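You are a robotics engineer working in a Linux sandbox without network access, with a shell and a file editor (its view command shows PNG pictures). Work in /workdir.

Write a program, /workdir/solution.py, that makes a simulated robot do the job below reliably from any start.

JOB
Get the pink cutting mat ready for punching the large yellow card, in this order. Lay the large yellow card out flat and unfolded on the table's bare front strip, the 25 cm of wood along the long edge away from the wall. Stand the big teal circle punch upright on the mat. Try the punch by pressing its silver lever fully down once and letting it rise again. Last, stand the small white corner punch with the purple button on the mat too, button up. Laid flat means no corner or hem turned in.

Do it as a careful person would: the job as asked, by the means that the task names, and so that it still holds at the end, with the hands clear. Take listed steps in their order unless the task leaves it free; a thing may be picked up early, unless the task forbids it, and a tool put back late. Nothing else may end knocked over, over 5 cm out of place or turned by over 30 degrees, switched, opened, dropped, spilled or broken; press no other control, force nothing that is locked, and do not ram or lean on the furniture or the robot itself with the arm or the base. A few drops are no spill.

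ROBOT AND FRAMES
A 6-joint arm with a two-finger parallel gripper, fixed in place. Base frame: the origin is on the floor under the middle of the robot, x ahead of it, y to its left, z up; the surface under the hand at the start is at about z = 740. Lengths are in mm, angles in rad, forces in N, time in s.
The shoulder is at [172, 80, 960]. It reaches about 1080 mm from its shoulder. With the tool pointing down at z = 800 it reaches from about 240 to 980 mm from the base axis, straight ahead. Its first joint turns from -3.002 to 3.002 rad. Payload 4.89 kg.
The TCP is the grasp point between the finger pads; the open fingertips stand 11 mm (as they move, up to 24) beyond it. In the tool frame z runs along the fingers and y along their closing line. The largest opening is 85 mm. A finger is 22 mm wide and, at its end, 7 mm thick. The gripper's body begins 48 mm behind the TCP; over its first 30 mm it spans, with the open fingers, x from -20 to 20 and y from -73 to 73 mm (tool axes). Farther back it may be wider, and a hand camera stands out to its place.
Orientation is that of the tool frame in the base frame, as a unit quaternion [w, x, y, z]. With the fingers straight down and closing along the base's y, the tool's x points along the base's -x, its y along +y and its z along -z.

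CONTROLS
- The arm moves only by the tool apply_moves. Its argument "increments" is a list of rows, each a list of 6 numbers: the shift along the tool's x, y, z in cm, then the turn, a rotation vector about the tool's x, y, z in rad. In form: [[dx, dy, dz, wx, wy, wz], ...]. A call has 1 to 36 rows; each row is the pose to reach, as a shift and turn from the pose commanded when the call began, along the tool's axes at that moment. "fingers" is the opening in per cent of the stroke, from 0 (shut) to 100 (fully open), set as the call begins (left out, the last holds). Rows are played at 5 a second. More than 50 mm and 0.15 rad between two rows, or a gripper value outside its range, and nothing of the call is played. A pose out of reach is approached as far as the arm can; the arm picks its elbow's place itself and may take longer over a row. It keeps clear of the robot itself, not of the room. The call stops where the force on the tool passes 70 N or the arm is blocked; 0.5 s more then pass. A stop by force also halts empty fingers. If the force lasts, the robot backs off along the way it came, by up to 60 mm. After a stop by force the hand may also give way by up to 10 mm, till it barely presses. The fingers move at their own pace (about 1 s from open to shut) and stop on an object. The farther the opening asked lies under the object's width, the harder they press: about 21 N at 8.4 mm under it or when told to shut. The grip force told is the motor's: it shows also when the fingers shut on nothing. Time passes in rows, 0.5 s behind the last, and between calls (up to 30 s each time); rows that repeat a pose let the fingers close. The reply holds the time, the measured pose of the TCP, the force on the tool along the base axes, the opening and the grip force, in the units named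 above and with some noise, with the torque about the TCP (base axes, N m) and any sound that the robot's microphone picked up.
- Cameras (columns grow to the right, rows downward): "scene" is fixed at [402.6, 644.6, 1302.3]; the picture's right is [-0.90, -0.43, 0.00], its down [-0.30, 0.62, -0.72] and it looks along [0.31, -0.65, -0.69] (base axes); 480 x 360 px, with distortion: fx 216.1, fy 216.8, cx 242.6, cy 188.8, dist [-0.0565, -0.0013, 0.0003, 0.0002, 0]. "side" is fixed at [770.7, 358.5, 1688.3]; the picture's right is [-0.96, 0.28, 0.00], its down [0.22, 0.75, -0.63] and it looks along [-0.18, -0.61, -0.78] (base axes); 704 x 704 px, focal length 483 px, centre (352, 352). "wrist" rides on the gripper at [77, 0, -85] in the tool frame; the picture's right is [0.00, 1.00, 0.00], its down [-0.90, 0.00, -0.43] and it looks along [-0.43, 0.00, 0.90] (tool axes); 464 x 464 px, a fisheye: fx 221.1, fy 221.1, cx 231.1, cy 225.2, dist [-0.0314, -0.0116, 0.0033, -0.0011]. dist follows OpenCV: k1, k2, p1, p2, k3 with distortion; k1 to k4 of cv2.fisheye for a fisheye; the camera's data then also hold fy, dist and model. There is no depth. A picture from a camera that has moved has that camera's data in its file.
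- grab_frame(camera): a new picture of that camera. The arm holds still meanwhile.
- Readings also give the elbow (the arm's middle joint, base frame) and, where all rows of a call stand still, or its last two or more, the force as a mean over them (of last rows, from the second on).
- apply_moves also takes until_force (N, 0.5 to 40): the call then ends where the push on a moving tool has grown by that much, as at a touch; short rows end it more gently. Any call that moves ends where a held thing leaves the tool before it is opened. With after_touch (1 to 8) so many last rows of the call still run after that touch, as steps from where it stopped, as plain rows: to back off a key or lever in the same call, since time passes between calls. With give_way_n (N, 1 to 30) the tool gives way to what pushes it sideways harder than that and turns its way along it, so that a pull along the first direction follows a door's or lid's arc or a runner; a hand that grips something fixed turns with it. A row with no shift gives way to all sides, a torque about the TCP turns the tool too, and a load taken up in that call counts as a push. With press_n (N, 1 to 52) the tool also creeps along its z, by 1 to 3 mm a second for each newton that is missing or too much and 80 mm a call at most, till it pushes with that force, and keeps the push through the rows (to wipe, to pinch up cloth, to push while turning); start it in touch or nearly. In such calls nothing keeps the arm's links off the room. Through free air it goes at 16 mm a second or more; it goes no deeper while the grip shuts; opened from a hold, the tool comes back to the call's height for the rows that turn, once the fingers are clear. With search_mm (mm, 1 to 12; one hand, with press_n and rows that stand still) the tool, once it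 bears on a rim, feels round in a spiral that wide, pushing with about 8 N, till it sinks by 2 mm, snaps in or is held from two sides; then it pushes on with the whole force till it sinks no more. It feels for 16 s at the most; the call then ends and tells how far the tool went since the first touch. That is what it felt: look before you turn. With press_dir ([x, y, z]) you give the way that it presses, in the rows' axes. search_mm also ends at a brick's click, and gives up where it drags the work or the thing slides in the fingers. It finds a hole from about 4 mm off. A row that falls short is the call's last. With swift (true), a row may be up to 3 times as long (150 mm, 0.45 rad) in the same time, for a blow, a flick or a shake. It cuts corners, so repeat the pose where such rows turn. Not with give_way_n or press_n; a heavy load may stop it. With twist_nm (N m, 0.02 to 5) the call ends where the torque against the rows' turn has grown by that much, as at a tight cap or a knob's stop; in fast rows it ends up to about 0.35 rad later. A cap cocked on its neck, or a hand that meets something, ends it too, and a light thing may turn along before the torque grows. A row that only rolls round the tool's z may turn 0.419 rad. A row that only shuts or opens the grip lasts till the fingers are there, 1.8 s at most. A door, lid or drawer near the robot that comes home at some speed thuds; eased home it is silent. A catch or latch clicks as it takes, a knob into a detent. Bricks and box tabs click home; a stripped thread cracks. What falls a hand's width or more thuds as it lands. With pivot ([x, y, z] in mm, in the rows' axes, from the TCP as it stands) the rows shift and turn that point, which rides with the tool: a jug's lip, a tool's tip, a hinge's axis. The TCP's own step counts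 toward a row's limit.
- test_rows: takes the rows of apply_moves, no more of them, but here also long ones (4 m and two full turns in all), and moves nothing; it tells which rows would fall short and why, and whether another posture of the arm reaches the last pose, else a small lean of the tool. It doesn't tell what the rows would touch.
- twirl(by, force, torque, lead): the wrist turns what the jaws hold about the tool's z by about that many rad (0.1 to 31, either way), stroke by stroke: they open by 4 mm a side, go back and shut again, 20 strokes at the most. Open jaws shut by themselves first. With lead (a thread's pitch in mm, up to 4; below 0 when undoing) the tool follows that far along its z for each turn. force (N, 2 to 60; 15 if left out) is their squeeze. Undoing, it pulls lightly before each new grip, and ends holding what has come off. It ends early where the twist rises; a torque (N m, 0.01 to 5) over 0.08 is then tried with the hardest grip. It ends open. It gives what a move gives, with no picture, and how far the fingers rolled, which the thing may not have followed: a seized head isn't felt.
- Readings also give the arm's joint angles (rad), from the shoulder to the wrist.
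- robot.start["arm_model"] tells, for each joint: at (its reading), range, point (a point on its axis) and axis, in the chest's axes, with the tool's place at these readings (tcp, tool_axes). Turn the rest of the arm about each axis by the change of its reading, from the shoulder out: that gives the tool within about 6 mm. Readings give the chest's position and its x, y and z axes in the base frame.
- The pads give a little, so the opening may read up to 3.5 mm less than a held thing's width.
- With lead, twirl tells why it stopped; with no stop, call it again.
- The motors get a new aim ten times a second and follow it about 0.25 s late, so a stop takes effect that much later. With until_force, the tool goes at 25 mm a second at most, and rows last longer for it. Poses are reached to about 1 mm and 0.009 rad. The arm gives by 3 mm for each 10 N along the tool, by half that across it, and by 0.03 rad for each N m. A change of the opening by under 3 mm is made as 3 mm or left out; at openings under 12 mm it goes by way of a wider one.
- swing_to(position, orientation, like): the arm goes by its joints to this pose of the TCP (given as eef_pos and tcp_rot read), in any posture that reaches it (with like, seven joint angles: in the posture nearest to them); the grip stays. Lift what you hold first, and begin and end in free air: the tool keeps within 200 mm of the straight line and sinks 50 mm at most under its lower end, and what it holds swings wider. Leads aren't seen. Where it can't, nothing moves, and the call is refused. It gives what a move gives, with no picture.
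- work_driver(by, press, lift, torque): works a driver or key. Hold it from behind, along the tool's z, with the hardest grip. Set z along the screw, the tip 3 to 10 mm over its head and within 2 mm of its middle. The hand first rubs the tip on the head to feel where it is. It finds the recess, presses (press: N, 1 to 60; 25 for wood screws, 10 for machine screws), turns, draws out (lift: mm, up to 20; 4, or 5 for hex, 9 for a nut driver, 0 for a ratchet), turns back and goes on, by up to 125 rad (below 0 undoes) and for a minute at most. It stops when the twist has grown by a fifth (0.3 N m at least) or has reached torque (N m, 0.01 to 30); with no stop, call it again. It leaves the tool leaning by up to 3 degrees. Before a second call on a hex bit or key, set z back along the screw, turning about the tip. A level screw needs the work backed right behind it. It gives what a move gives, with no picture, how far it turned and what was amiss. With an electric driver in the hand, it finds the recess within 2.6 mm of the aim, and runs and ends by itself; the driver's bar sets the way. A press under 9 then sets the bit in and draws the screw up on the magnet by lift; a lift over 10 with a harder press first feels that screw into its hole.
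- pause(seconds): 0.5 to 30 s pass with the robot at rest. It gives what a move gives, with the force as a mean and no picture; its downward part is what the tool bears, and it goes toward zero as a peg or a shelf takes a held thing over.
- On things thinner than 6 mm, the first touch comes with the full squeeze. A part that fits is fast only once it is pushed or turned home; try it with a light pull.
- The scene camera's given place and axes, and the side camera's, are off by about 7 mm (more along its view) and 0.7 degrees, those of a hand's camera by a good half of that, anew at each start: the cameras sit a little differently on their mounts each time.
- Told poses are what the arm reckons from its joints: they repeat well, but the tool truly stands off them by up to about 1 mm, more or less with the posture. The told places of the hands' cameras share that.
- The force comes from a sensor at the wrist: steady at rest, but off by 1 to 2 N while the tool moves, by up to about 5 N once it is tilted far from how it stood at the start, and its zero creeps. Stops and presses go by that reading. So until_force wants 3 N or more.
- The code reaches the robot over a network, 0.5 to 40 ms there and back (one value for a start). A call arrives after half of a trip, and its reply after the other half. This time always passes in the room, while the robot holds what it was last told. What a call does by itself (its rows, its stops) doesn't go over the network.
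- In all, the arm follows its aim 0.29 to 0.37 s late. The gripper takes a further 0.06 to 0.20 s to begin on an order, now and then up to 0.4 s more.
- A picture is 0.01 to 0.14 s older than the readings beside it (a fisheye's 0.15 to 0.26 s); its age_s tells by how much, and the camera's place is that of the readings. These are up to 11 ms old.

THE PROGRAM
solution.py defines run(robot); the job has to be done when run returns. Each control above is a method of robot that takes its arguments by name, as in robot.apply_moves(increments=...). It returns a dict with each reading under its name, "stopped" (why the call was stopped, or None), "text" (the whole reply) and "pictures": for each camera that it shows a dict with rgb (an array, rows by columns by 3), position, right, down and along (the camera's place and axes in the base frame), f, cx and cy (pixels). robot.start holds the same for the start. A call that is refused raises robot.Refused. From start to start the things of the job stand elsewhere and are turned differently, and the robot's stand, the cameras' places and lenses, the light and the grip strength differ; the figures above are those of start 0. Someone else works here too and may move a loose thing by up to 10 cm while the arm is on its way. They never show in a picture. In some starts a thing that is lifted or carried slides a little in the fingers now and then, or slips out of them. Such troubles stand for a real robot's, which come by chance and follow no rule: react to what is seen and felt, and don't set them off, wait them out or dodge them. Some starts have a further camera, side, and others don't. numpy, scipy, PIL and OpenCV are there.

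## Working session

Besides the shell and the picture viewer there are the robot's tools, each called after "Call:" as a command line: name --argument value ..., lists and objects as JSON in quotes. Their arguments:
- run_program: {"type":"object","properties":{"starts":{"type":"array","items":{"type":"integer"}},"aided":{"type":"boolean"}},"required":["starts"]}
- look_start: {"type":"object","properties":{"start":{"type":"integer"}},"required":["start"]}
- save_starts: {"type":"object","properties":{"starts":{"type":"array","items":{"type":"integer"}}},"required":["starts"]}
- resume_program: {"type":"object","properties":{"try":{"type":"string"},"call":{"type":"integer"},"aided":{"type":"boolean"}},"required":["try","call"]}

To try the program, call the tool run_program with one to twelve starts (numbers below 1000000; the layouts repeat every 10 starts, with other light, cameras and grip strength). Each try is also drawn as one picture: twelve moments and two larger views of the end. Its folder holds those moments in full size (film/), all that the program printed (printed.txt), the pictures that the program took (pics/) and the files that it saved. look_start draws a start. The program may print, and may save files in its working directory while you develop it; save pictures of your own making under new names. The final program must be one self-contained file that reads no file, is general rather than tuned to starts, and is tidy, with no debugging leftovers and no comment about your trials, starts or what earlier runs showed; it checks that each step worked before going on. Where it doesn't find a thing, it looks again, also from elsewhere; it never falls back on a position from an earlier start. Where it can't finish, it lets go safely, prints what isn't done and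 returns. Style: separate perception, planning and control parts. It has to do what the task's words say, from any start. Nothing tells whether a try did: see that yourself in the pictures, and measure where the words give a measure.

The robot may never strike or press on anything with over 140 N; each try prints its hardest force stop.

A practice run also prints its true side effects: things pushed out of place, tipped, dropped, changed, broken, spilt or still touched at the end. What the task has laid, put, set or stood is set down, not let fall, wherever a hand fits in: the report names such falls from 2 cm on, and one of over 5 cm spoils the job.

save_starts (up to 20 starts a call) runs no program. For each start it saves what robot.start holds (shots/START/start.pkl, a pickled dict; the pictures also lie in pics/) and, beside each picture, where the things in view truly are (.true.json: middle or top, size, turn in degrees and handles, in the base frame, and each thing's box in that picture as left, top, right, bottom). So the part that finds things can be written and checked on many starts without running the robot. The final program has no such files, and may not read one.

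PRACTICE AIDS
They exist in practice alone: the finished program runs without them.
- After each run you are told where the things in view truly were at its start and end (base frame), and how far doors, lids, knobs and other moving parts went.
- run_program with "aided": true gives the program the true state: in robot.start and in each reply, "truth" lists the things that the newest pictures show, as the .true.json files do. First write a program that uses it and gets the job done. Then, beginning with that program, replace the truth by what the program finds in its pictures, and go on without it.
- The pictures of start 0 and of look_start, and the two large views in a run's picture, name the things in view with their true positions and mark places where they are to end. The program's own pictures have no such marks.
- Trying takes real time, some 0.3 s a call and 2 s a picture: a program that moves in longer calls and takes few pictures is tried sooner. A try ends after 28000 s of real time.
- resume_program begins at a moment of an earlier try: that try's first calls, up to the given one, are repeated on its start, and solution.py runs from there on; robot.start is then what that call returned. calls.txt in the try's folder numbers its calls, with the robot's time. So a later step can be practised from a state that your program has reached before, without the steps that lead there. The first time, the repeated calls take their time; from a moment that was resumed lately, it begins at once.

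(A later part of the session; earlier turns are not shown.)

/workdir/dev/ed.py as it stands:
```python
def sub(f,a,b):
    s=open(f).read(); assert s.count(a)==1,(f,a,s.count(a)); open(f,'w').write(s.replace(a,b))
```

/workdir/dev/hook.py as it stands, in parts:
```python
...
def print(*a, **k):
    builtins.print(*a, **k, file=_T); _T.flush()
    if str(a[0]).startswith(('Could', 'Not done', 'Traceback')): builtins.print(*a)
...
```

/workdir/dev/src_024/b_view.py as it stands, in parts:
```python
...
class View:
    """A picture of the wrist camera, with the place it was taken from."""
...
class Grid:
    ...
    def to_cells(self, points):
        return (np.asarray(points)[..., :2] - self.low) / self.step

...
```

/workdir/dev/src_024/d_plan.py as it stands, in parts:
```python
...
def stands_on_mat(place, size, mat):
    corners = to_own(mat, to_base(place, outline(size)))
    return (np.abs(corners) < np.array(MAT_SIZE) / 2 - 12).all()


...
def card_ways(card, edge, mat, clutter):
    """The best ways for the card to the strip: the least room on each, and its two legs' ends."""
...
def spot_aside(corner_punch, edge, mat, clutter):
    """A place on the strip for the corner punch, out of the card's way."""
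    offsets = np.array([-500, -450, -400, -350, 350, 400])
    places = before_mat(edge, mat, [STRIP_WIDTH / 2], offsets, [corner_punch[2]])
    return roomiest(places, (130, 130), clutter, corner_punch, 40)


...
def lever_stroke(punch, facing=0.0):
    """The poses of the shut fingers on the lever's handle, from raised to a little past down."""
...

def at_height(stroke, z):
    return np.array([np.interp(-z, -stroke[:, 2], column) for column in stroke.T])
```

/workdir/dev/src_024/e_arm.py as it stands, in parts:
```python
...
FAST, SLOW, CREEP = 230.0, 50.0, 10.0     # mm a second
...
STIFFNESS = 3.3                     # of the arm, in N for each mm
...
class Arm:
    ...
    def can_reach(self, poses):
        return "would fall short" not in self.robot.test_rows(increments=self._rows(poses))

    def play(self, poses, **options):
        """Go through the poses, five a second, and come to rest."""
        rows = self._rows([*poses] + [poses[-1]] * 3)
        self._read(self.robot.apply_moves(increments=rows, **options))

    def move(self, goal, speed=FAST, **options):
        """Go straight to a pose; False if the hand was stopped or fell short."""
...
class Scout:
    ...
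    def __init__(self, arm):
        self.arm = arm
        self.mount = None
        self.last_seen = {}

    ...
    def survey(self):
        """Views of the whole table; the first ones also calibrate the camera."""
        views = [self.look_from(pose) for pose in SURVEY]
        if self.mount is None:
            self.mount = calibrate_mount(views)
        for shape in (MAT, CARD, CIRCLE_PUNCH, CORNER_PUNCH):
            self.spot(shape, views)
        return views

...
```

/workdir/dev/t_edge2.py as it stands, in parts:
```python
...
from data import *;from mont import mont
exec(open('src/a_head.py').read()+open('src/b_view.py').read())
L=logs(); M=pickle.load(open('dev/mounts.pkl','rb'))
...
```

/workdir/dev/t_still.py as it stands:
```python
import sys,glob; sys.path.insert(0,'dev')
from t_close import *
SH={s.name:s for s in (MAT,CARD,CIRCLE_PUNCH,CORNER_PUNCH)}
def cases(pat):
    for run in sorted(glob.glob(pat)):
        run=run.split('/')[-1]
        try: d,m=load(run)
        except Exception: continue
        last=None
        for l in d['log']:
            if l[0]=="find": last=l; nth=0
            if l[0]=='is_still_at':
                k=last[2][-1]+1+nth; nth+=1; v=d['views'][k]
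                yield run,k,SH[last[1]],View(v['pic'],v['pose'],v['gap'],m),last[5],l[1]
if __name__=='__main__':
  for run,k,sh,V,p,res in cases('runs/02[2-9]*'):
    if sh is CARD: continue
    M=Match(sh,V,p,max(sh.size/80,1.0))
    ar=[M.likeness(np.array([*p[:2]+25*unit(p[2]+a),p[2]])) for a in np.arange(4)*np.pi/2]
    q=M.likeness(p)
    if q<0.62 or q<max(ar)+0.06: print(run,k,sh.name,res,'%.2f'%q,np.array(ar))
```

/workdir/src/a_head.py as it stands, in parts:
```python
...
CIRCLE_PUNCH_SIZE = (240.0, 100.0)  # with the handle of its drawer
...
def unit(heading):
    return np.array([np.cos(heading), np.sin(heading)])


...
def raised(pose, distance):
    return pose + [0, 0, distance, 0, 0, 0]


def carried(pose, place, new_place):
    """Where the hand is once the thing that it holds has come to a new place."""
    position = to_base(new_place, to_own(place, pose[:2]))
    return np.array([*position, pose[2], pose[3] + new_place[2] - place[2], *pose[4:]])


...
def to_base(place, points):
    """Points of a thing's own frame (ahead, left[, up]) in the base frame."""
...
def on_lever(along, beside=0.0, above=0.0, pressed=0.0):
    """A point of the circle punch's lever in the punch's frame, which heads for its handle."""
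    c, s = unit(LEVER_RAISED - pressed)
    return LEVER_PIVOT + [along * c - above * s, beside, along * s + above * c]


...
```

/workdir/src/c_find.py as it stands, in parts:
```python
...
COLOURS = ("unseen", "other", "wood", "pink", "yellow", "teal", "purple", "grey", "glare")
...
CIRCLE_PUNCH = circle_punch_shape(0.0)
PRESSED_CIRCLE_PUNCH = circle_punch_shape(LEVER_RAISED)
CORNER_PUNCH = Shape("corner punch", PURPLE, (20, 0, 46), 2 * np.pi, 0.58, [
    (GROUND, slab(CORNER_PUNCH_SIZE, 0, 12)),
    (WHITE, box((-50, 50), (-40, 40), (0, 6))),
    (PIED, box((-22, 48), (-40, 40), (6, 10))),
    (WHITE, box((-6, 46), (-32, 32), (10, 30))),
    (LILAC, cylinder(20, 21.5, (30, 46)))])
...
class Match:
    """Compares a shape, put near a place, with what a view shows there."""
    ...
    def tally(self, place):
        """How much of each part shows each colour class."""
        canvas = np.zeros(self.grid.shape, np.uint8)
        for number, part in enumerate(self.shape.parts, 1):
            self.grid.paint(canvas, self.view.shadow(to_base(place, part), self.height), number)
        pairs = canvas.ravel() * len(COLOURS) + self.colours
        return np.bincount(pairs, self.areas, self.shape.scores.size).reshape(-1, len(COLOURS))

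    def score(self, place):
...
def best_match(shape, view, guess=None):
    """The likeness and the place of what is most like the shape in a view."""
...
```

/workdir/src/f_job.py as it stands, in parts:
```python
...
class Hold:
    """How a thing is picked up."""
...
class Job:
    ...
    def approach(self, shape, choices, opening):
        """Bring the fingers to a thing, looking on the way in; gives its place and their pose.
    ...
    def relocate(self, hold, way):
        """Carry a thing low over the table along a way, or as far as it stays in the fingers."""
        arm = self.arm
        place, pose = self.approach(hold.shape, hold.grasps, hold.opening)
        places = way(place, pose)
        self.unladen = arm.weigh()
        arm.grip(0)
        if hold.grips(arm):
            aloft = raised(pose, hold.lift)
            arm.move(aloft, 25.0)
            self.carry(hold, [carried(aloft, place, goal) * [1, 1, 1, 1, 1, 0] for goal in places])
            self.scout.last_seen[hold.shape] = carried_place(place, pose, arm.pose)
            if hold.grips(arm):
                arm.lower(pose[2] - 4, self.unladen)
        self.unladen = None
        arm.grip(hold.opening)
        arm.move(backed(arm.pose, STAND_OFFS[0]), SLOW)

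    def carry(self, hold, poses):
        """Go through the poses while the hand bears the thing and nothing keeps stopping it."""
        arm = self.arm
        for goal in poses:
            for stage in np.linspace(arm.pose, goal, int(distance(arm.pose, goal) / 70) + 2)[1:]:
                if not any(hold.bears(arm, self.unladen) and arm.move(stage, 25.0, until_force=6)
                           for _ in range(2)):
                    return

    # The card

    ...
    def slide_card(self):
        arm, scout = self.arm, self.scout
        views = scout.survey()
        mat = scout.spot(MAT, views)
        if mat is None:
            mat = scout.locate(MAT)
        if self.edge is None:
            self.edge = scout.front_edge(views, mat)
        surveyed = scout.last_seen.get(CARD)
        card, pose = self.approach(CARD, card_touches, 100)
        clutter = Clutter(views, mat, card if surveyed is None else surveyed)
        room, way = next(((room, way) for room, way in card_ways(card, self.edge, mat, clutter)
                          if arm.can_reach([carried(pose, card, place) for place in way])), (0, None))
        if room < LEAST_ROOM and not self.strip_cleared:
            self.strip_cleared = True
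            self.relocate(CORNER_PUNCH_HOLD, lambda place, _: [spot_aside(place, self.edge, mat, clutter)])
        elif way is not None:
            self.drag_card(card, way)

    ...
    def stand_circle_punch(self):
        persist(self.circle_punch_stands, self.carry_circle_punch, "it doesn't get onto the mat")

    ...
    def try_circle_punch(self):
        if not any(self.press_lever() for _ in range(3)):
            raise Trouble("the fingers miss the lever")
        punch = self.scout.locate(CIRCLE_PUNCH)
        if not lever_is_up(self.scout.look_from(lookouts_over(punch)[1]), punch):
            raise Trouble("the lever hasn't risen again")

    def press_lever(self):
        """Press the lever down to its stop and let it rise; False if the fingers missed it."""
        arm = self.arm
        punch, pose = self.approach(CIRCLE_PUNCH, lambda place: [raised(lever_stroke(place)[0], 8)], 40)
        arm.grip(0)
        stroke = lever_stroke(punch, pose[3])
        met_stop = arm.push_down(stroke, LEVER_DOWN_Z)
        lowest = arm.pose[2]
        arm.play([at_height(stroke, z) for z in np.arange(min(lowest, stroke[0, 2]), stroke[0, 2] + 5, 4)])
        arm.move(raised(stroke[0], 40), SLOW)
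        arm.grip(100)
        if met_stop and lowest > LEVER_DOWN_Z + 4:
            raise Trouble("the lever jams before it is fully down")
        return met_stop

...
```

```bash
cd /workdir && grep -n "carry_corner_punch" -A48 runs/025_start509/trace.txt | cut -c1-175 | head -52; echo; grep -n "is_still_at False" -B8 -A8 runs/025_start443/trace.txt | cut -c1-175
```

```text
87:== carry_corner_punch call 119
88-   find mat          v32 q0.87 [ 650.8 -299.1    0.1] 
89-== approach call 124
90-   find corner punch v35 q0.81 [ 335.8 -815.3  -64.2] 
91-127 t238 apply {'fingers': 100} [297.7, -730.3, 988.4] F [-0.09, -0.31, -0.46] T [0.02, -0.04, 0.01] gap 85.1  
92-131 t245 apply {'until_force': 4.0} [344.6, -833.5, 882.3] F [-0.54, -0.15, -0.51] T [0.05, -0.1, 0.0] gap 85.1  
93-   find corner punch v36 q0.83 [ 335.9 -813.7  -65.6] 
94-133 t249 apply {'until_force': 4.0} [343.8, -831.9, 826.7] F [-0.36, -0.03, -0.76] T [0.01, -0.05, 0.0] gap 85.1  
95-   find corner punch v37 q0.81 [ 335.9 -813.7  -63.2] 
96-135 t252 apply {'until_force': 4.0} [345.6, -832.2, 801.7] F [-0.32, -0.46, -0.72] T [0.05, -0.06, 0.0] gap 85.1  
97-   is_still_at True
98-137 t255 apply {'until_force': 4.0} [344.7, -831.5, 772.8] F [-0.29, -0.35, -0.49] T [0.02, -0.01, 0.0] gap 85.1  
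99-   is_still_at True
100-  -> approach (array([ 335.94, -813.74,   -1.1 ]), array([ 344.96, -831.59,  772.  ,    0.47,    0.  ,    0.  ]))
101-   spot_for_corner_punch [ 630.92 -429.12   -1.1 ]
102-139 t256 pause {'seconds': 0.5} [344.7, -831.6, 772.8] F [-0.31, -0.34, -0.47] T [0.03, -0.05, 0.0] gap 85.1  
103-140 t259 apply {'fingers': 0} [344.4, -831.0, 773.3] F [-0.22, -0.19, 1.41] T [-0.07, 0.0, -0.02] gap 52.4  
104-142 t266 apply {'fingers': 100} [344.9, -831.3, 792.2] F [-0.16, -0.42, -0.68] T [0.04, -0.01, -0.01] gap 85.1  
105-== corner_punch_stands call 143
106-   find corner punch v40 q0.79 [ 335.3 -814.5  -62.8] 
107-   find mat          v41 q0.87 [ 649.2 -299.2    0. ] 
108-  -> corner_punch_stands False
109:== carry_corner_punch call 148
110-   find mat          v42 q0.85 [ 649.5 -299.2    0.2] 
111-== approach call 153
112-   find corner punch v45 q0.79 [ 335.  -815.4  -63.5] 
113-156 t291 apply {'fingers': 100} [299.0, -730.2, 990.2] F [-0.54, -0.02, -0.19] T [0.0, -0.11, 0.02] gap 85.1  
114-160 t298 apply {'until_force': 4.0} [344.1, -832.9, 882.5] F [-0.14, -0.73, -0.91] T [0.06, -0.03, 0.01] gap 85.1  
115-   find corner punch v46 q0.83 [ 335.8 -813.6  -63.3] 
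116-162 t302 apply {'until_force': 4.0} [344.3, -832.3, 826.5] F [-0.37, -0.2, -0.77] T [0.0, -0.05, 0.01] gap 85.1  
117-   find corner punch v47 q0.81 [ 335.4 -813.8  -63.3] 
118-164 t305 apply {'until_force': 4.0} [345.0, -831.8, 801.8] F [-0.25, -0.61, -0.96] T [0.09, -0.07, 0.0] gap 85.1  
119-   is_still_at True
120-166 t308 apply {'until_force': 4.0} [344.8, -831.3, 772.4] F [-0.5, -0.43, -0.9] T [0.04, -0.08, 0.0] gap 85.1  
121-   is_still_at True
122-  -> approach (array([ 335.39, -813.85,   -1.1 ]), array([ 344.38, -831.71,  772.  ,    0.47,    0.  ,    0.  ]))
123-   spot_for_corner_punch [ 630.04 -429.33   -1.1 ]
124-168 t309 pause {'seconds': 0.5} [344.7, -831.3, 772.5] F [-0.47, -0.33, -0.85] T [0.03, -0.1, 0.01] gap 85.1  
125-169 t312 apply {'fingers': 0} [344.5, -831.5, 772.6] F [-0.42, 0.24, 1.16] T [-0.04, -0.16, 0.0] gap 51.9  
126-171 t318 apply {'until_force': 6} [343.8, -768.2, 790.7] F [-0.31, -0.63, -2.78] T [0.07, -0.08, -0.01] gap 51.9  
127-172 t322 apply {'until_force': 6} [343.5, -704.3, 790.3] F [0.0, -0.04, -2.64] T [0.0, -0.03, -0.01] gap 51.9  
128-173 t326 apply {'until_force': 6} [343.1, -639.3, 790.3] F [-0.31, -0.07, -2.69] T [0.04, -0.06, -0.01] gap 51.9  
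129-174 t330 apply {'until_force': 6} [343.5, -576.7, 791.2] F [-0.36, -0.6, -2.57] T [0.08, -0.08, -0.01] gap 51.9  
130-175 t334 apply {'until_force': 6} [342.6, -512.5, 790.6] F [-0.35, -0.28, -2.46] T [0.01, -0.1, 0.0] gap 51.9  
131-176 t338 apply {'until_force': 6} [342.8, -448.6, 791.0] F [-0.4, -0.56, -2.69] T [0.08, -0.08, 0.0] gap 51.9  
132-177 t342 apply {'until_force': 6} [401.9, -448.0, 791.7] F [-0.78, 0.0, -2.74] T [-0.01, -0.13, -0.01] gap 51.9  
133-178 t346 apply {'until_force': 6} [461.6, -448.3, 790.5] F [-0.25, 0.04, -2.83] T [-0.07, -0.07, 0.0] gap 51.9  
134-179 t349 apply {'until_force': 6} [520.1, -447.8, 791.5] F [-0.71, -0.29, -2.8] T [0.0, -0.13, -0.01] gap 51.9  
135-180 t353 apply {'until_force': 6} [580.0, -447.5, 790.2] F [-0.57, 0.26, -2.8] T [-0.1, -0.07, -0.01] gap 51.9  
136-181 t357 apply {'until_force': 6} [639.4, -447.4, 791.6] F [-0.63, -0.12, -2.22] T [-0.01, -0.12, 0.0] gap 51.9  
137-182 t359 apply {'until_force': 4.0} [639.4, -447.5, 780.9] F [-0.5, 0.0, -1.6] T [-0.04, -0.07, 0.01] gap 51.9 stopped in row 9: the force on the tool changed by as much a
138-183 t360 pause {'seconds': 0.5} [639.4, -447.5, 781.1] F [-0.5, 0.55, -0.79] T [-0.09, -0.06, -0.01] gap 51.9  

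161-== approach call 210
162-   find corner punch v61 q0.81 [ 309.1 -599.4 -170.4] 
163-213 t392 apply {'fingers': 100} [307.4, -600.1, 991.3] F [-0.19, 0.05, -0.4] T [-0.02, -0.04, -0.01] gap 85.3  
164-217 t397 apply {'until_force': 4.0} [289.5, -603.1, 882.3] F [-0.33, -0.11, -0.07] T [0.0, -0.04, 0.02] gap 85.3  
165-   find corner punch v62 q0.81 [ 309.2 -599.1 -171.2] 
166-219 t401 apply {'until_force': 4.0} [288.5, -602.6, 826.5] F [-0.18, -0.29, 0.1] T [0.04, -0.01, 0.01] gap 85.3  
167-   find corner punch v63 q0.80 [ 309.1 -600.5 -171.1] 
168-221 t404 apply {'until_force': 4.0} [289.5, -603.5, 802.3] F [-0.03, -0.09, -0.06] T [-0.02, -0.02, -0.01] gap 85.3  
169:   is_still_at False
170-   find corner punch v65 q0.80 [ 383.6 -617.9 -172. ] 
171-229 t413 apply {'until_force': 4.0} [363.4, -620.6, 881.7] F [-0.39, 0.0, -0.42] T [-0.02, -0.06, 0.0] gap 85.3  
172-   find corner punch v66 q0.82 [ 381.  -617.8 -171.1] 
173-231 t417 apply {'until_force': 4.0} [361.6, -621.5, 827.6] F [-0.27, -0.13, -0.1] T [0.04, -0.03, 0.01] gap 85.3  
174-   find corner punch v67 q0.80 [ 380.8 -618.5 -170.7] 
175-233 t420 apply {'until_force': 4.0} [361.7, -621.7, 802.3] F [-0.17, -0.04, -0.43] T [-0.01, 0.0, 0.01] gap 85.3  
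176-   is_still_at True
177-235 t423 apply {'until_force': 4.0} [360.8, -621.7, 771.5] F [-0.5, -0.18, -0.06] T [0.06, -0.07, 0.01] gap 85.3  
```

```bash
cd /workdir && cat > /tmp/e.py <<'E'
import sys; sys.path.insert(0,'dev')
from ed import sub
f='src/f_job.py'
sub(f,'''            self.carry(hold, [carried(aloft, place, goal) * [1, 1, 1, 1, 1, 0] for goal in places])
''','''            if not self.carry(hold, [unrolled(carried(aloft, place, goal)) for goal in places]):
                print(f"The {hold.shape.name} slipped or was held up on its way.")
''')
sub(f,'''                           for _ in range(2)):
                    return
''','''                           for _ in range(2)):
                    return False
        return True
''')
sub(f,'''        if not any(self.press_lever() for _ in range(3)):''','''        if not any(self.press_lever() for _ in range(4)):''')
sub(f,'''        """Press the lever down to its stop and let it rise; False if the fingers missed it."""
        arm = self.arm
        punch, pose = self.approach(CIRCLE_PUNCH, lambda place: [raised(lever_stroke(place)[0], 8)], 40)
''','''        """Press the lever down to its stop and let it rise; False if that is still to be done."""
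        arm = self.arm
        punch, pose = self.approach(CIRCLE_PUNCH, lever_touches, 40)
        if not stands_on_mat(punch, CIRCLE_PUNCH_SIZE, self.scout.last_seen[MAT]):
            self.stand_circle_punch()
            return False
''')
sub('src/d_plan.py','''def at_height(stroke, z):''','''def lever_touches(punch):
    """The fingers just over the lever's handle."""
    return [raised(lever_stroke(punch)[0], 8)]


def at_height(stroke, z):''')
sub('src/a_head.py','''def carried(pose, place, new_place):''','''def unrolled(pose):
    return np.array([*pose[:5], 0.0])


def carried(pose, place, new_place):''')
E
python3 /tmp/e.py; ./build.sh; awk 'length>100{print FILENAME":"FNR": "$0}' src/*.py; python3 -m pyflakes solution.py 2>&1 | head
```

```text
1019 solution.py
src/c_find.py:93:         around = np.vstack([to_base([*near[:2], a], shape.corners) for a in np.arange(8) * np.pi / 4])
src/c_find.py:98:         self.areas = np.linalg.norm(sight / sight[..., 2:], axis=2).ravel() ** -3    # in the picture
src/c_find.py:165:     likeness, place = max((best_match(shape, view, guess) for view in views), key=lambda entry: entry[0])
src/c_find.py:172:     around = [np.array([*place[:2] + 25 * unit(place[2] + a), place[2]]) for a in np.arange(4) * np.pi / 2]
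src/c_find.py:177:     up, down = (Match(shape, view, punch, 1.5).likeness(punch) for shape in (CIRCLE_PUNCH, PRESSED_CIRCLE_PUNCH))
src/c_find.py:205:         strength = np.bincount(lines, contrast) / np.maximum(np.bincount(lines, count), 0.5 * np.bincount(lines, count).max())
src/c_find.py:208:             best = np.array([*(depth.min() + strength.argmax() * grid.step) * unit(heading), heading])
src/c_find.py:238:         ahead, left = box(*(np.linspace(-side / 2, side / 2, int(side / 15) + 1) for side in size)).T
src/c_find.py:242:         cells = np.clip(np.int32(self.grid.to_cells(points) + 0.5), 0, np.array(room.shape[::-1]) - 1)
src/d_plan.py:51:         places = np.concatenate([np.linspace(card, bends, 14, axis=1), np.linspace(bends, goal, 14, axis=1)], 1)
src/d_plan.py:116:     return [np.array([*to_base(punch, on_lever(along)), heading, *lean]) for _, along, *lean in ranked]
src/e_arm.py:87:             self.move(self.pose + max(-up / STIFFNESS, 1.0) * np.array([*slant, -1, 0, 0, 0]), CREEP)
src/e_arm.py:114:         return View(picture, self.arm.pose, self.arm.gap, np.zeros(6) if self.mount is None else self.mount)
src/f_job.py:21: CIRCLE_PUNCH_HOLD = Hold(CIRCLE_PUNCH, circle_punch_grasps, opening=75, gaps=(20, 38), weight=13.5, lift=40)
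src/f_job.py:22: CORNER_PUNCH_HOLD = Hold(CORNER_PUNCH, corner_punch_grasps, opening=100, gaps=(47, 60), weight=2.0, lift=19)
src/f_job.py:128:                           if arm.can_reach([carried(pose, card, place) for place in way])), (0, None))
src/f_job.py:131:             self.relocate(CORNER_PUNCH_HOLD, lambda place, _: [spot_aside(place, self.edge, mat, clutter)])
src/f_job.py:136:         """Press the card lightly with both fingertips and lead it along the way while it follows."""
src/f_job.py:180:         arm.play([at_height(stroke, z) for z in np.arange(min(lowest, stroke[0, 2]), stroke[0, 2] + 5, 4)])
python3.13: No module named pyflakes
```

```bash
cd /workdir && cat > /tmp/e.py <<'E'
import sys; sys.path.insert(0,'dev')
from ed import sub
c='src/c_find.py'
sub(c,'''        around = np.vstack([to_base([*near[:2], a], shape.corners) for a in np.arange(8) * np.pi / 4])
''','''        headings = np.arange(8) * np.pi / 4
        around = np.vstack([to_base([*near[:2], heading], shape.corners) for heading in headings])
''')
sub(c,'''        self.areas = np.linalg.norm(sight / sight[..., 2:], axis=2).ravel() ** -3    # in the picture
''','''        self.solid_angles = np.linalg.norm(sight / sight[..., 2:], axis=2).ravel() ** -3
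''')
sub(c,'''        return np.bincount(pairs, self.areas, self.shape.scores.size).reshape(-1, len(COLOURS))
''','''        counts = np.bincount(pairs, self.solid_angles, self.shape.scores.size)
        return counts.reshape(self.shape.scores.shape)
''')
sub(c,'''    likeness, place = max((best_match(shape, view, guess) for view in views), key=lambda entry: entry[0])
''','''    matches = [best_match(shape, view, guess) for view in views]
    likeness, place = max(matches, key=lambda entry: entry[0])
''')
sub(c,'''    around = [np.array([*place[:2] + 25 * unit(place[2] + a), place[2]]) for a in np.arange(4) * np.pi / 2]
    return match.likeness(place) > max(0.75 * shape.least, max(map(match.likeness, around)) - 0.02)
''','''    nearby = max(match.likeness(place + [*25 * unit(place[2] + turn), 0])
                 for turn in np.arange(4) * np.pi / 2)
    return match.likeness(place) > max(0.75 * shape.least, nearby - 0.02)
''')
sub(c,'''    up, down = (Match(shape, view, punch, 1.5).likeness(punch) for shape in (CIRCLE_PUNCH, PRESSED_CIRCLE_PUNCH))
''','''    up, down = (Match(shape, view, punch, 1.5).likeness(punch)
                for shape in (CIRCLE_PUNCH, PRESSED_CIRCLE_PUNCH))
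''')
sub(c,'''        strength = np.bincount(lines, contrast) / np.maximum(np.bincount(lines, count), 0.5 * np.bincount(lines, count).max())
''','''        lengths = np.bincount(lines, count)
        strength = np.bincount(lines, contrast) / np.maximum(lengths, 0.5 * lengths.max())
''')
sub(c,'''            best = np.array([*(depth.min() + strength.argmax() * grid.step) * unit(heading), heading])
''','''            offset = depth.min() + strength.argmax() * grid.step
            best = np.array([*offset * unit(heading), heading])
''')
sub(c,'''        ahead, left = box(*(np.linspace(-side / 2, side / 2, int(side / 15) + 1) for side in size)).T
''','''        spans = [np.linspace(-side / 2, side / 2, int(side / 15) + 1) for side in size]
        ahead, left = box(*spans).T
''')
sub(c,'''        cells = np.clip(np.int32(self.grid.to_cells(points) + 0.5), 0, np.array(room.shape[::-1]) - 1)
''','''        last_cell = np.array(room.shape[::-1]) - 1
        cells = np.clip(np.int32(self.grid.to_cells(points) + 0.5), 0, last_cell)
''')
d='src/d_plan.py'
sub(d,'''        places = np.concatenate([np.linspace(card, bends, 14, axis=1), np.linspace(bends, goal, 14, axis=1)], 1)
''','''        places = np.hstack([np.linspace(card, bends, 14, axis=1),
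                            np.linspace(bends, goal, 14, axis=1)])
''')
sub(d,'''    return [np.array([*to_base(punch, on_lever(along)), heading, *lean]) for _, along, *lean in ranked]
''','''    return [np.array([*to_base(punch, on_lever(along)), heading, *lean])
            for _, along, *lean in ranked]
''')
e='src/e_arm.py'
sub(e,'''            self.move(self.pose + max(-up / STIFFNESS, 1.0) * np.array([*slant, -1, 0, 0, 0]), CREEP)
''','''            step = max(-up / STIFFNESS, 1.0)
            self.move(self.pose + step * np.array([*slant, -1, 0, 0, 0]), CREEP)
''')
sub(e,'''        return View(picture, self.arm.pose, self.arm.gap, np.zeros(6) if self.mount is None else self.mount)
''','''        return View(picture, self.arm.pose, self.arm.gap, self.mount)
''')
sub(e,'self.mount = None\n','self.mount = np.zeros(6)\n')
sub(e,'if self.mount is None:\n','if not self.mount.any():\n')
f='src/f_job.py'
sub(f,'''CIRCLE_PUNCH_HOLD = Hold(CIRCLE_PUNCH, circle_punch_grasps, opening=75, gaps=(20, 38), weight=13.5, lift=40)
CORNER_PUNCH_HOLD = Hold(CORNER_PUNCH, corner_punch_grasps, opening=100, gaps=(47, 60), weight=2.0, lift=19)
''','''CIRCLE_PUNCH_HOLD = Hold(CIRCLE_PUNCH, circle_punch_grasps,
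                         opening=75, gaps=(20, 38), weight=13.5, lift=40)
CORNER_PUNCH_HOLD = Hold(CORNER_PUNCH, corner_punch_grasps,
                         opening=100, gaps=(47, 60), weight=2.0, lift=19)
''')
sub(f,'''        room, way = next(((room, way) for room, way in card_ways(card, self.edge, mat, clutter)
                          if arm.can_reach([carried(pose, card, place) for place in way])), (0, None))
''','''        reachable = ((room, way) for room, way in card_ways(card, self.edge, mat, clutter)
                     if arm.can_reach([carried(pose, card, place) for place in way]))
        room, way = next(reachable, (0, None))
''')
sub(f,'''            self.relocate(CORNER_PUNCH_HOLD, lambda place, _: [spot_aside(place, self.edge, mat, clutter)])
''','''            self.relocate(CORNER_PUNCH_HOLD,
                          lambda punch, _: [spot_aside(punch, self.edge, mat, clutter)])
''')
sub(f,'"""Press the card lightly with both fingertips and lead it along the way while it follows."""','"""Lead the card along the way under both fingertips, for as long as it follows."""')
sub(f,'''        arm.play([at_height(stroke, z) for z in np.arange(min(lowest, stroke[0, 2]), stroke[0, 2] + 5, 4)])
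''','''        arm.play([at_height(stroke, z) for z in np.arange(min(lowest, top), top + 5, 4)])
''')
sub(f,'''        lowest = arm.pose[2]
''','''        lowest, top = arm.pose[2], stroke[0, 2]
''')
E
python3 /tmp/e.py; printf '\n' | cat - src/b_view.py > /tmp/b && head -3 /tmp/b | cat -A | head -3; cp /tmp/b src/b_view.py; ./build.sh; awk 'length>100{print FILENAME":"FNR": "$0}' src/*.py; grep -n -B3 "^# Perception: pictures" solution.py; python3 - <<'E'
import ast,re
s=open('/workdir/solution.py').read(); t=ast.parse(s)
names=[n.name for n in ast.walk(t) if isinstance(n,(ast.FunctionDef,ast.ClassDef))]+[x.id for n in t.body if isinstance(n,ast.Assign) for y in n.targets for x in ast.walk(y) if isinstance(x,ast.Name)]
print('unused:',[n for n in names if len(re.findall(r'\b'+n+r'\b',s))<2])
E
python3 dev/t_still.py; python3 dev/t_reg.py runs/025_start443 runs/025_start509
```

```text
$
$
# ----------------------------------------------------------------------------$
1036 solution.py
129-
130-
131-# ----------------------------------------------------------------------------
132:# Perception: pictures
unused: []
025_start443 64 corner punch False -0.44 [-0.58 -0.39 -0.39 -0.48]
mat [0.83 0.83 0.86 0.97]
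card [0.94 0.95 0.98 0.99]
circle punch [0.79 0.79 0.89 0.92]
corner punch [0.77 0.77 0.81 0.83]
```

Call:
run_program --starts '[1500,2611,3722,4833,5944,6055,7166,8277,9388,10499,11503,12618]'

```text
start 1500: the program ran to its end; ended at 337 s after 182 calls; force stops 0; side effects: none; picture: runs/027_start1500/film.png
truly, at the start (base frame, mm): perforated card middle [693.0, -304.0, 744.0], its own corners [[622.0, -201.0, 742.0], [614.0, -401.0, 742.0], [764.0, -407.0, 742.0], [772.0, -207.0, 742.0]], 100% lying open; table front strip top [360.0, -300.0, 740.0], turned -90.0 degrees; circle punch middle [997.0, -130.0, 781.0], turned -90.0 degrees; pink cutting mat top [700.0, -300.0, 742.0], turned -90.0 degrees; circle punch lever middle [1021.0, -130.0, 850.0], turned to -0.0 degrees (shut 0.0, open 24.0); corner rounder middle [300.0, -467.0, 755.0], turned 15.0 degrees; perforated card middle [595.0, 135.0, 742.0], its own corners [[517.0, 232.0, 740.0], [524.0, 32.0, 740.0], [673.0, 38.0, 740.0], [667.0, 237.0, 740.0]], 100% lying open; postcard middle [755.0, 120.0, 740.0], its own corners [[717.0, 201.0, 740.0], [694.0, 55.0, 742.0], [793.0, 39.0, 740.0], [816.0, 185.0, 740.0]], 100% lying open; steel ruler middle [701.0, -129.0, 742.0], turned 179.0 degrees; message slip middle [640.0, 310.0, 740.0], its own corners [[623.0, 360.0, 742.0], [603.0, 272.0, 740.0], [657.0, 260.0, 740.0], [677.0, 348.0, 740.0]], 100% lying open; message slip middle [545.0, 315.0, 740.0], its own corners [[507.0, 352.0, 740.0], [529.0, 265.0, 742.0], [583.0, 278.0, 740.0], [561.0, 365.0, 740.0]], 100% lying open; paper square middle [745.0, 285.0, 740.0], its own corners [[692.0, 305.0, 740.0], [725.0, 232.0, 742.0], [798.0, 265.0, 740.0], [765.0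, 338.0, 740.0]], 100% lying open
truly, at the end (base frame, mm): perforated card middle [355.0, -258.0, 742.0], its own corners [[280.0, -158.0, 740.0], [279.0, -358.0, 740.0], [429.0, -359.0, 740.0], [430.0, -159.0, 740.0]], 100% lying open; table front strip top [360.0, -300.0, 740.0], turned -90.0 degrees; circle punch middle [702.0, -261.0, 783.0], turned -90.0 degrees; pink cutting mat top [699.0, -300.0, 742.0], turned -90.0 degrees; circle punch lever middle [725.0, -261.0, 852.0], turned to -0.0 degrees (shut 0.0, open 24.0); corner rounder middle [677.0, -433.0, 757.0], turned 14.0 degrees; circle punch ram middle [669.0, -262.0, 779.0], slid to -0.0 (shut 0.0, open 4.0); punch drawer middle [644.0, -262.0, 750.0], slid to 0.0 (shut 0.0, open 92.0); corner rounder button middle [673.0, -414.0, 781.0], slid to -0.0 (shut 0.0, open 8.0); cutting mat middle [699.0, -300.0, 741.0], turned -90.0 degrees; steel ruler middle [700.0, -129.0, 742.0], turned 179.0 degrees; paper strip middle [600.0, -564.0, 740.0], its own corners [[502.0, -528.0, 740.0], [695.0, -610.0, 740.0], [699.0, -601.0, 740.0], [505.0, -519.0, 740.0]], 100% lying open; embosser upper die middle [985.0, -280.0, 767.0], slid to -0.0 (shut 0.0, open 4.0); embosser lever middle [1029.0, -280.0, 835.0], turned to -0.0 degrees (shut 0.0, open 28.0); glue stick cap middle [705.0, -665.0, 816.0], turned -90.0 degrees; seal embosser middle [1026.0, -280.0, 774.0], turned -90.0 degrees
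truly, parts that move: circle punch lever turns from 0 (shut) to 24 (open) degrees: -0 at the start, -0 to 24 on the way, -0 at the end; circle punch ram slides from 0 (shut) to 4 (open) mm: -0 at the start, -0 to 4 on the way, -0 at the end; embosser lever turns from 0 (shut) to 28 (open) degrees: -0 at the start, -0 to -0 on the way, -0 at the end; punch drawer slides from 0 (shut) to 92 (open) mm: 0 at the start, 0 to 0 on the way, 0 at the end; embosser upper die slides from 0 (shut) to 4 (open) mm: -0 at the start, -0 to -0 on the way, -0 at the end; stars drawer slides from 0 (shut) to 100 (open) mm: 0 at the start, 0 to 0 on the way, 0 at the end; tags drawer slides from 0 (shut) to 100 (open) mm: 0 at the start, 0 to 0 on the way, 0 at the end; corner rounder button slides from 0 (shut) to 8 (open) mm: -0 at the start, -0 to -0 on the way, -0 at the end

start 2611: the program ran to its end; ended at 321 s after 171 calls; force stops 0; side effects: none; picture: runs/027_start2611/film.png
truly, at the start (base frame, mm): perforated card middle [693.0, -254.0, 744.0], its own corners [[622.0, -151.0, 742.0], [614.0, -351.0, 742.0], [764.0, -357.0, 742.0], [772.0, -157.0, 742.0]], 100% lying open; table front strip top [360.0, -250.0, 740.0], turned -90.0 degrees; circle punch middle [1013.0, -89.0, 781.0], turned -110.0 degrees; pink cutting mat top [700.0, -250.0, 742.0], turned -90.0 degrees; circle punch lever middle [1035.0, -97.0, 850.0], turned to -0.0 degrees (shut 0.0, open 24.0); corner rounder middle [344.0, -605.0, 755.0], turned 164.0 degrees
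truly, at the end (base frame, mm): perforated card middle [352.0, -253.0, 742.0], its own corners [[277.0, -153.0, 740.0], [277.0, -353.0, 740.0], [427.0, -353.0, 740.0], [427.0, -153.0, 740.0]], 100% lying open; table front strip top [360.0, -250.0, 740.0], turned -90.0 degrees; circle punch middle [702.0, -208.0, 783.0], turned -90.0 degrees; pink cutting mat top [698.0, -250.0, 742.0], turned -90.0 degrees; circle punch lever middle [725.0, -208.0, 852.0], turned to -0.0 degrees (shut 0.0, open 24.0); corner rounder middle [677.0, -377.0, 757.0], turned 164.0 degrees; circle punch ram middle [669.0, -208.0, 779.0], slid to -0.0 (shut 0.0, open 4.0); punch drawer middle [643.0, -209.0, 750.0], slid to 0.0 (shut 0.0, open 92.0); cutting mat middle [698.0, -250.0, 741.0], turned -90.0 degrees; corner rounder button middle [671.0, -396.0, 781.0], slid to -0.0 (shut 0.0, open 8.0); steel ruler middle [699.0, -78.0, 742.0], turned 179.0 degrees; paper strip middle [600.0, -514.0, 740.0], its own corners [[502.0, -478.0, 740.0], [695.0, -560.0, 740.0], [699.0, -551.0, 740.0], [505.0, -469.0, 740.0]], 100% lying open; embosser upper die middle [985.0, -230.0, 767.0], slid to -0.0 (shut 0.0, open 4.0); embosser lever middle [1029.0, -230.0, 835.0], turned to -0.0 degrees (shut 0.0, open 28.0); glue stick cap middle [705.0, -615.0, 816.0], turned -90.0 degrees; seal embosser middle [1026.0, -230.0, 774.0], turned -90.0 degrees
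truly, parts that move: circle punch lever turns from 0 (shut) to 24 (open) degrees: -0 at the start, -0 to 24 on the way, -0 at the end; embosser lever turns from 0 (shut) to 28 (open) degrees: -0 at the start, -0 to -0 on the way, -0 at the end; embosser upper die slides from 0 (shut) to 4 (open) mm: -0 at the start, -0 to -0 on the way, -0 at the end; circle punch ram slides from 0 (shut) to 4 (open) mm: -0 at the start, -0 to 4 on the way, -0 at the end; punch drawer slides from 0 (shut) to 92 (open) mm: 0 at the start, 0 to 0 on the way, 0 at the end; stars drawer slides from 0 (shut) to 100 (open) mm: 0 at the start, 0 to 0 on the way, 0 at the end; corner rounder button slides from 0 (shut) to 8 (open) mm: -0 at the start, -0 to -0 on the way, -0 at the end; tags drawer slides from 0 (shut) to 100 (open) mm: 0 at the start, 0 to 0 on the way, 0 at the end

start 3722: the program ran to its end; ended at 337 s after 199 calls; force stops 0; side effects: none; picture: runs/027_start3722/film.png
truly, at the start (base frame, mm): perforated card middle [743.0, -304.0, 744.0], its own corners [[672.0, -201.0, 742.0], [664.0, -400.0, 742.0], [814.0, -406.0, 742.0], [822.0, -207.0, 742.0]], 100% lying open; table front strip top [410.0, -300.0, 740.0], turned -90.0 degrees; circle punch middle [1047.0, -130.0, 781.0], turned -90.0 degrees; pink cutting mat top [750.0, -300.0, 742.0], turned -90.0 degrees; circle punch lever middle [1071.0, -130.0, 850.0], turned to -0.0 degrees (shut 0.0, open 24.0); corner rounder middle [505.0, -441.0, 755.0], turned -16.0 degrees; perforated card middle [645.0, 135.0, 742.0], its own corners [[567.0, 232.0, 740.0], [574.0, 33.0, 740.0], [723.0, 38.0, 740.0], [716.0, 237.0, 740.0]], 100% lying open; message slip middle [595.0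, 315.0, 740.0], its own corners [[557.0, 352.0, 740.0], [579.0, 265.0, 742.0], [633.0, 278.0, 740.0], [611.0, 365.0, 740.0]], 100% lying open
truly, at the end (base frame, mm): perforated card middle [405.0, -221.0, 742.0], its own corners [[330.0, -121.0, 740.0], [330.0, -321.0, 740.0], [480.0, -321.0, 740.0], [480.0, -121.0, 740.0]], 100% lying open; table front strip top [410.0, -300.0, 740.0], turned -90.0 degrees; circle punch middle [750.0, -260.0, 783.0], turned -90.0 degrees; pink cutting mat top [749.0, -300.0, 742.0], turned -90.0 degrees; circle punch lever middle [773.0, -260.0, 852.0], turned to -0.0 degrees (shut 0.0, open 24.0); corner rounder middle [726.0, -433.0, 757.0], turned -11.0 degrees; punch drawer middle [692.0, -259.0, 750.0], slid to 0.0 (shut 0.0, open 92.0); corner rounder button middle [730.0, -413.0, 781.0], slid to -0.0 (shut 0.0, open 8.0); cutting mat middle [749.0, -300.0, 741.0], turned -90.0 degrees; steel ruler middle [750.0, -128.0, 742.0], turned 179.0 degrees; paper strip middle [650.0, -564.0, 740.0], its own corners [[552.0, -528.0, 740.0], [745.0, -610.0, 740.0], [749.0, -601.0, 740.0], [556.0, -519.0, 740.0]], 100% lying open; embosser upper die middle [1035.0, -280.0, 767.0], slid to -0.0 (shut 0.0, open 4.0); embosser lever middle [1079.0, -280.0, 835.0], turned to -0.0 degrees (shut 0.0, open 28.0); glue stick cap middle [755.0, -665.0, 816.0], turned -90.0 degrees; paper scrap middle [945.0, -15.0, 741.0], its own corners [[910.0, -1.0, 740.0], [973.0, -41.0, 742.0], [980.0, -29.0, 742.0], [917.0, 11.0, 740.0]], 100% lying open; seal embosser middle [1076.0, -280.0, 774.0], turned -90.0 degrees
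truly, parts that move: circle punch lever turns from 0 (shut) to 24 (open) degrees: -0 at the start, -0 to 24 on the way, -0 at the end; corner rounder button slides from 0 (shut) to 8 (open) mm: -0 at the start, -0 to -0 on the way, -0 at the end; punch drawer slides from 0 (shut) to 92 (open) mm: 0 at the start, 0 to 0 on the way, 0 at the end; embosser lever turns from 0 (shut) to 28 (open) degrees: -0 at the start, -0 to -0 on the way, -0 at the end; embosser upper die slides from 0 (shut) to 4 (open) mm: -0 at the start, -0 to -0 on the way, -0 at the end; stars drawer slides from 0 (shut) to 100 (open) mm: 0 at the start, 0 to 0 on the way, 0 at the end; circle punch ram slides from 0 (shut) to 4 (open) mm: -0 at the start, -0 to -0 on the way, -0 at the end; tags drawer slides from 0 (shut) to 100 (open) mm: 0 at the start, 0 to 0 on the way, 0 at the end
The corner punch slipped or was held up on its way.

start 4833: the program ran to its end; ended at 424 s after 229 calls; force stops 0; side effects: none; picture: runs/027_start4833/film.png
truly, at the start (base frame, mm): perforated card middle [643.0, -254.0, 744.0], its own corners [[572.0, -151.0, 742.0], [564.0, -350.0, 742.0], [714.0, -356.0, 742.0], [722.0, -157.0, 742.0]], 100% lying open; table front strip top [310.0, -250.0, 740.0], turned -90.0 degrees; circle punch middle [965.0, -65.0, 781.0], turned 2.0 degrees; pink cutting mat top [650.0, -250.0, 742.0], turned -90.0 degrees; circle punch lever middle [964.0, -41.0, 850.0], turned to -0.0 degrees (shut 0.0, open 24.0); corner rounder middle [363.0, -334.0, 755.0], turned 98.0 degrees; corner rounder button middle [343.0, -337.0, 779.0], slid to -0.0 (shut 0.0, open 8.0); paper strip middle [550.0, -514.0, 740.0], its own corners [[452.0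, -478.0, 740.0], [645.0, -560.0, 740.0], [649.0, -551.0, 740.0], [456.0, -469.0, 740.0]], 100% lying open; paper folding stick middle [535.0, -625.0, 743.0], turned -4.0 degrees
truly, at the end (base frame, mm): perforated card middle [305.0, -254.0, 742.0], its own corners [[230.0, -154.0, 740.0], [231.0, -354.0, 740.0], [381.0, -353.0, 740.0], [380.0, -154.0, 740.0]], 100% lying open; table front strip top [310.0, -250.0, 740.0], turned -90.0 degrees; circle punch middle [647.0, -211.0, 783.0], turned -90.0 degrees; pink cutting mat top [651.0, -251.0, 742.0], turned -90.0 degrees; circle punch lever middle [671.0, -211.0, 852.0], turned to -0.0 degrees (shut 0.0, open 24.0); corner rounder middle [633.0, -368.0, 757.0], turned 100.0 degrees; circle punch ram middle [615.0, -210.0, 779.0], slid to -0.0 (shut 0.0, open 4.0); corner rounder button middle [613.0, -372.0, 781.0], slid to -0.0 (shut 0.0, open 8.0); cutting mat middle [651.0, -251.0, 741.0], turned -90.0 degrees; punch drawer middle [589.0, -210.0, 750.0], slid to 0.0 (shut 0.0, open 92.0); steel ruler middle [652.0, -79.0, 742.0], turned 179.0 degrees; embosser upper die middle [935.0, -230.0, 767.0], slid to -0.0 (shut 0.0, open 4.0); embosser lever middle [979.0, -230.0, 835.0], turned to -0.0 degrees (shut 0.0, open 28.0); paper strip middle [550.0, -514.0, 740.0], its own corners [[452.0, -478.0, 740.0], [645.0, -560.0, 740.0], [649.0, -551.0, 740.0], [456.0, -469.0, 740.0]], 100% lying open; seal embosser middle [976.0, -230.0, 774.0], turned -90.0 degrees; glue stick cap middle [655.0, -615.0, 816.0], turned -90.0 degrees
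truly, parts that move: circle punch lever turns from 0 (shut) to 24 (open) degrees: -0 at the start, -0 to 24 on the way, -0 at the end; corner rounder button slides from 0 (shut) to 8 (open) mm: -0 at the start, -0 to -0 on the way, -0 at the end; embosser lever turns from 0 (shut) to 28 (open) degrees: -0 at the start, -0 to -0 on the way, -0 at the end; embosser upper die slides from 0 (shut) to 4 (open) mm: -0 at the start, -0 to -0 on the way, -0 at the end; circle punch ram slides from 0 (shut) to 4 (open) mm: -0 at the start, -0 to 4 on the way, -0 at the end; punch drawer slides from 0 (shut) to 92 (open) mm: 0 at the start, 0 to 0 on the way, 0 at the end; stars drawer slides from 0 (shut) to 100 (open) mm: 0 at the start, 0 to 0 on the way, 0 at the end; stapler arm turns from 0 (shut) to 10 (open) degrees: -0 at the start, -0 to -0 on the way, -0 at the end

start 5944: the program ran to its end; ended at 323 s after 175 calls; force stops 0; side effects: none; picture: runs/027_start5944/film.png
truly, at the start (base frame, mm): perforated card middle [743.0, -254.0, 744.0], its own corners [[672.0, -151.0, 742.0], [664.0, -350.0, 742.0], [814.0, -356.0, 742.0], [822.0, -157.0, 742.0]], 100% lying open; table front strip top [410.0, -250.0, 740.0], turned -90.0 degrees; circle punch middle [1047.0, -80.0, 781.0], turned -90.0 degrees; pink cutting mat top [750.0, -250.0, 742.0], turned -90.0 degrees; circle punch lever middle [1071.0, -80.0, 850.0], turned to -0.0 degrees (shut 0.0, open 24.0); corner rounder middle [346.0, -607.0, 755.0], turned -32.0 degrees; steel ruler middle [751.0, -79.0, 742.0], turned 179.0 degrees; perforated card middle [645.0, 185.0, 742.0], its own corners [[567.0, 282.0, 740.0], [574.0, 83.0, 740.0], [723.0, 88.0, 740.0],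 [716.0, 287.0, 740.0]], 100% lying open
truly, at the end (base frame, mm): perforated card middle [406.0, -251.0, 742.0], its own corners [[331.0, -151.0, 740.0], [331.0, -351.0, 740.0], [481.0, -350.0, 740.0], [481.0, -150.0, 740.0]], 100% lying open; table front strip top [410.0, -250.0, 740.0], turned -90.0 degrees; circle punch middle [752.0, -211.0, 783.0], turned -90.0 degrees; pink cutting mat top [748.0, -250.0, 742.0], turned -90.0 degrees; circle punch lever middle [775.0, -211.0, 852.0], turned to -0.0 degrees (shut 0.0, open 24.0); corner rounder middle [729.0, -379.0, 757.0], turned -31.0 degrees; punch drawer middle [693.0, -211.0, 750.0], slid to 0.0 (shut 0.0, open 92.0); corner rounder button middle [739.0, -362.0, 781.0], slid to -0.0 (shut 0.0, open 8.0); cutting mat middle [748.0, -250.0, 741.0], turned -90.0 degrees; steel ruler middle [749.0, -79.0, 742.0], turned 179.0 degrees; paper strip middle [650.0, -514.0, 740.0], its own corners [[552.0, -478.0, 740.0], [745.0, -560.0, 740.0], [749.0, -551.0, 740.0], [556.0, -469.0, 740.0]], 100% lying open; embosser upper die middle [1035.0, -230.0, 767.0], slid to -0.0 (shut 0.0, open 4.0); embosser lever middle [1079.0, -230.0, 835.0], turned to -0.0 degrees (shut 0.0, open 28.0); glue stick cap middle [755.0, -615.0, 816.0], turned -90.0 degrees; seal embosser middle [1076.0, -230.0, 774.0], turned -90.0 degrees; paper scrap middle [945.0, 35.0, 741.0], its own corners [[910.0, 49.0, 740.0], [973.0, 9.0, 742.0], [980.0, 21.0, 742.0], [917.0, 61.0, 740.0]], 100% lying open
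truly, parts that move: circle punch lever turns from 0 (shut) to 24 (open) degrees: -0 at the start, -0 to 24 on the way, -0 at the end; embosser lever turns from 0 (shut) to 28 (open) degrees: -0 at the start, -0 to -0 on the way, -0 at the end; embosser upper die slides from 0 (shut) to 4 (open) mm: -0 at the start, -0 to -0 on the way, -0 at the end; punch drawer slides from 0 (shut) to 92 (open) mm: 0 at the start, 0 to 0 on the way, 0 at the end; corner rounder button slides from 0 (shut) to 8 (open) mm: -0 at the start, -0 to -0 on the way, -0 at the end; circle punch ram slides from 0 (shut) to 4 (open) mm: -0 at the start, -0 to -0 on the way, -0 at the end; stars drawer slides from 0 (shut) to 100 (open) mm: 0 at the start, 0 to 0 on the way, 0 at the end; tags drawer slides from 0 (shut) to 100 (open) mm: 0 at the start, 0 to 0 on the way, 0 at the end

start 6055: the program ran to its end; ended at 440 s after 237 calls; force stops 0; side effects: none; picture: runs/027_start6055/film.png
truly, at the start (base frame, mm): perforated card middle [643.0, -204.0, 744.0], its own corners [[572.0, -101.0, 742.0], [564.0, -301.0, 742.0], [714.0, -307.0, 742.0], [722.0, -107.0, 742.0]], 100% lying open; table front strip top [310.0, -200.0, 740.0], turned -90.0 degrees; circle punch middle [945.0, -29.0, 781.0], turned -180.0 degrees; pink cutting mat top [650.0, -200.0, 742.0], turned -90.0 degrees; circle punch lever middle [945.0, -52.0, 850.0], turned to -0.0 degrees (shut 0.0, open 24.0); corner rounder middle [341.0, -359.0, 755.0], turned -76.0 degrees; perforated card middle [545.0, 235.0, 742.0], its own corners [[467.0, 332.0, 740.0], [474.0, 132.0, 740.0], [623.0, 138.0, 740.0], [617.0, 337.0, 740.0]], 100% lying open; steel ruler middle [651.0,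 -29.0, 742.0], turned 179.0 degrees; postcard middle [705.0, 220.0, 740.0], its own corners [[667.0, 301.0, 740.0], [644.0, 155.0, 742.0], [743.0, 139.0, 740.0], [766.0, 285.0, 740.0]], 100% lying open; paper scrap middle [845.0, 85.0, 741.0], its own corners [[810.0, 99.0, 740.0], [873.0, 59.0, 742.0], [880.0, 71.0, 742.0], [817.0, 111.0, 740.0]], 100% lying open; message slip middle [590.0, 410.0, 740.0], its own corners [[573.0, 460.0, 742.0], [553.0, 372.0, 740.0], [607.0, 360.0, 740.0], [627.0, 448.0, 740.0]], 100% lying open
truly, at the end (base frame, mm): perforated card middle [304.0, -202.0, 742.0], its own corners [[228.0, -103.0, 740.0], [229.0, -302.0, 740.0], [379.0, -301.0, 740.0], [378.0, -102.0, 740.0]], 100% lying open; table front strip top [310.0, -200.0, 740.0], turned -90.0 degrees; circle punch middle [649.0, -160.0, 783.0], turned 90.0 degrees; pink cutting mat top [650.0, -200.0, 742.0], turned -90.0 degrees; circle punch lever middle [626.0, -160.0, 852.0], turned to -0.0 degrees (shut 0.0, open 24.0); corner rounder middle [628.0, -318.0, 757.0], turned -77.0 degrees; circle punch ram middle [682.0, -160.0, 779.0], slid to -0.0 (shut 0.0, open 4.0); corner rounder button middle [648.0, -314.0, 781.0], slid to -0.0 (shut 0.0, open 8.0); cutting mat middle [650.0, -200.0, 741.0], turned -90.0 degrees; punch drawer middle [708.0, -160.0, 750.0], slid to 0.0 (shut 0.0, open 92.0); steel ruler middle [651.0, -29.0, 742.0], turned 179.0 degrees; embosser upper die middle [935.0, -180.0, 767.0], slid to -0.0 (shut 0.0, open 4.0); embosser lever middle [979.0, -180.0, 835.0], turned to -0.0 degrees (shut 0.0, open 28.0); paper strip middle [550.0, -464.0, 740.0], its own corners [[452.0, -428.0, 740.0], [645.0, -510.0, 740.0], [649.0, -501.0, 740.0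], [455.0, -419.0, 740.0]], 100% lying open; seal embosser middle [976.0, -180.0, 774.0], turned -90.0 degrees; glue stick cap middle [655.0, -565.0, 816.0], turned -90.0 degrees
truly, parts that move: circle punch lever turns from 0 (shut) to 24 (open) degrees: -0 at the start, -0 to 24 on the way, -0 at the end; corner rounder button slides from 0 (shut) to 8 (open) mm: -0 at the start, -0 to -0 on the way, -0 at the end; embosser lever turns from 0 (shut) to 28 (open) degrees: -0 at the start, -0 to -0 on the way, -0 at the end; embosser upper die slides from 0 (shut) to 4 (open) mm: -0 at the start, -0 to -0 on the way, -0 at the end; circle punch ram slides from 0 (shut) to 4 (open) mm: -0 at the start, -0 to 4 on the way, -0 at the end; stapler arm turns from 0 (shut) to 10 (open) degrees: -0 at the start, -0 to -0 on the way, -0 at the end; punch drawer slides from 0 (shut) to 92 (open) mm: 0 at the start, 0 to 0 on the way, 0 at the end; stars drawer slides from 0 (shut) to 100 (open) mm: 0 at the start, 0 to 0 on the way, 0 at the end

start 7166: the program ran to its end; ended at 318 s after 169 calls; force stops 0; side effects: none; picture: runs/027_start7166/film.png
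truly, at the start (base frame, mm): perforated card middle [743.0, -304.0, 744.0], its own corners [[672.0, -201.0, 742.0], [664.0, -401.0, 742.0], [814.0, -407.0, 742.0], [822.0, -207.0, 742.0]], 100% lying open; table front strip top [410.0, -300.0, 740.0], turned -90.0 degrees; circle punch middle [1047.0, -130.0, 781.0], turned -90.0 degrees; pink cutting mat top [750.0, -300.0, 742.0], turned -90.0 degrees; circle punch lever middle [1071.0, -130.0, 850.0], turned to -0.0 degrees (shut 0.0, open 24.0); corner rounder middle [460.0, -504.0, 755.0], turned -155.0 degrees; perforated card middle [645.0, 135.0, 742.0], its own corners [[567.0, 232.0, 740.0], [574.0, 32.0, 740.0], [723.0, 38.0, 740.0], [717.0, 237.0, 740.0]], 100% lying open; message slip middle [595.0, 315.0, 740.0], its own corners [[557.0, 352.0, 740.0], [579.0, 265.0, 742.0], [633.0, 278.0, 740.0], [611.0, 365.0, 740.0]], 100% lying open; message slip middle [690.0, 310.0, 740.0], its own corners [[673.0, 360.0, 742.0], [653.0, 272.0, 740.0], [707.0, 260.0, 740.0], [727.0, 348.0, 740.0]], 100% lying open; postcard middle [805.0, 120.0, 740.0], its own corners [[767.0, 201.0, 740.0], [744.0, 55.0, 742.0], [843.0, 39.0, 740.0], [866.0, 185.0, 740.0]], 100% lying open; paper square middle [795.0, 285.0, 740.0], its own corners [[742.0, 305.0, 740.0], [775.0, 232.0, 742.0], [848.0, 265.0, 740.0], [815.0, 338.0, 740.0]], 100% lying open; bookmark middle [640.0, 420.0, 740.0], its own corners [[573.0, 389.0, 741.0], [712.0, 406.0, 740.0], [707.0, 451.0, 740.0], [568.0, 434.0, 741.0]], 100% lying open
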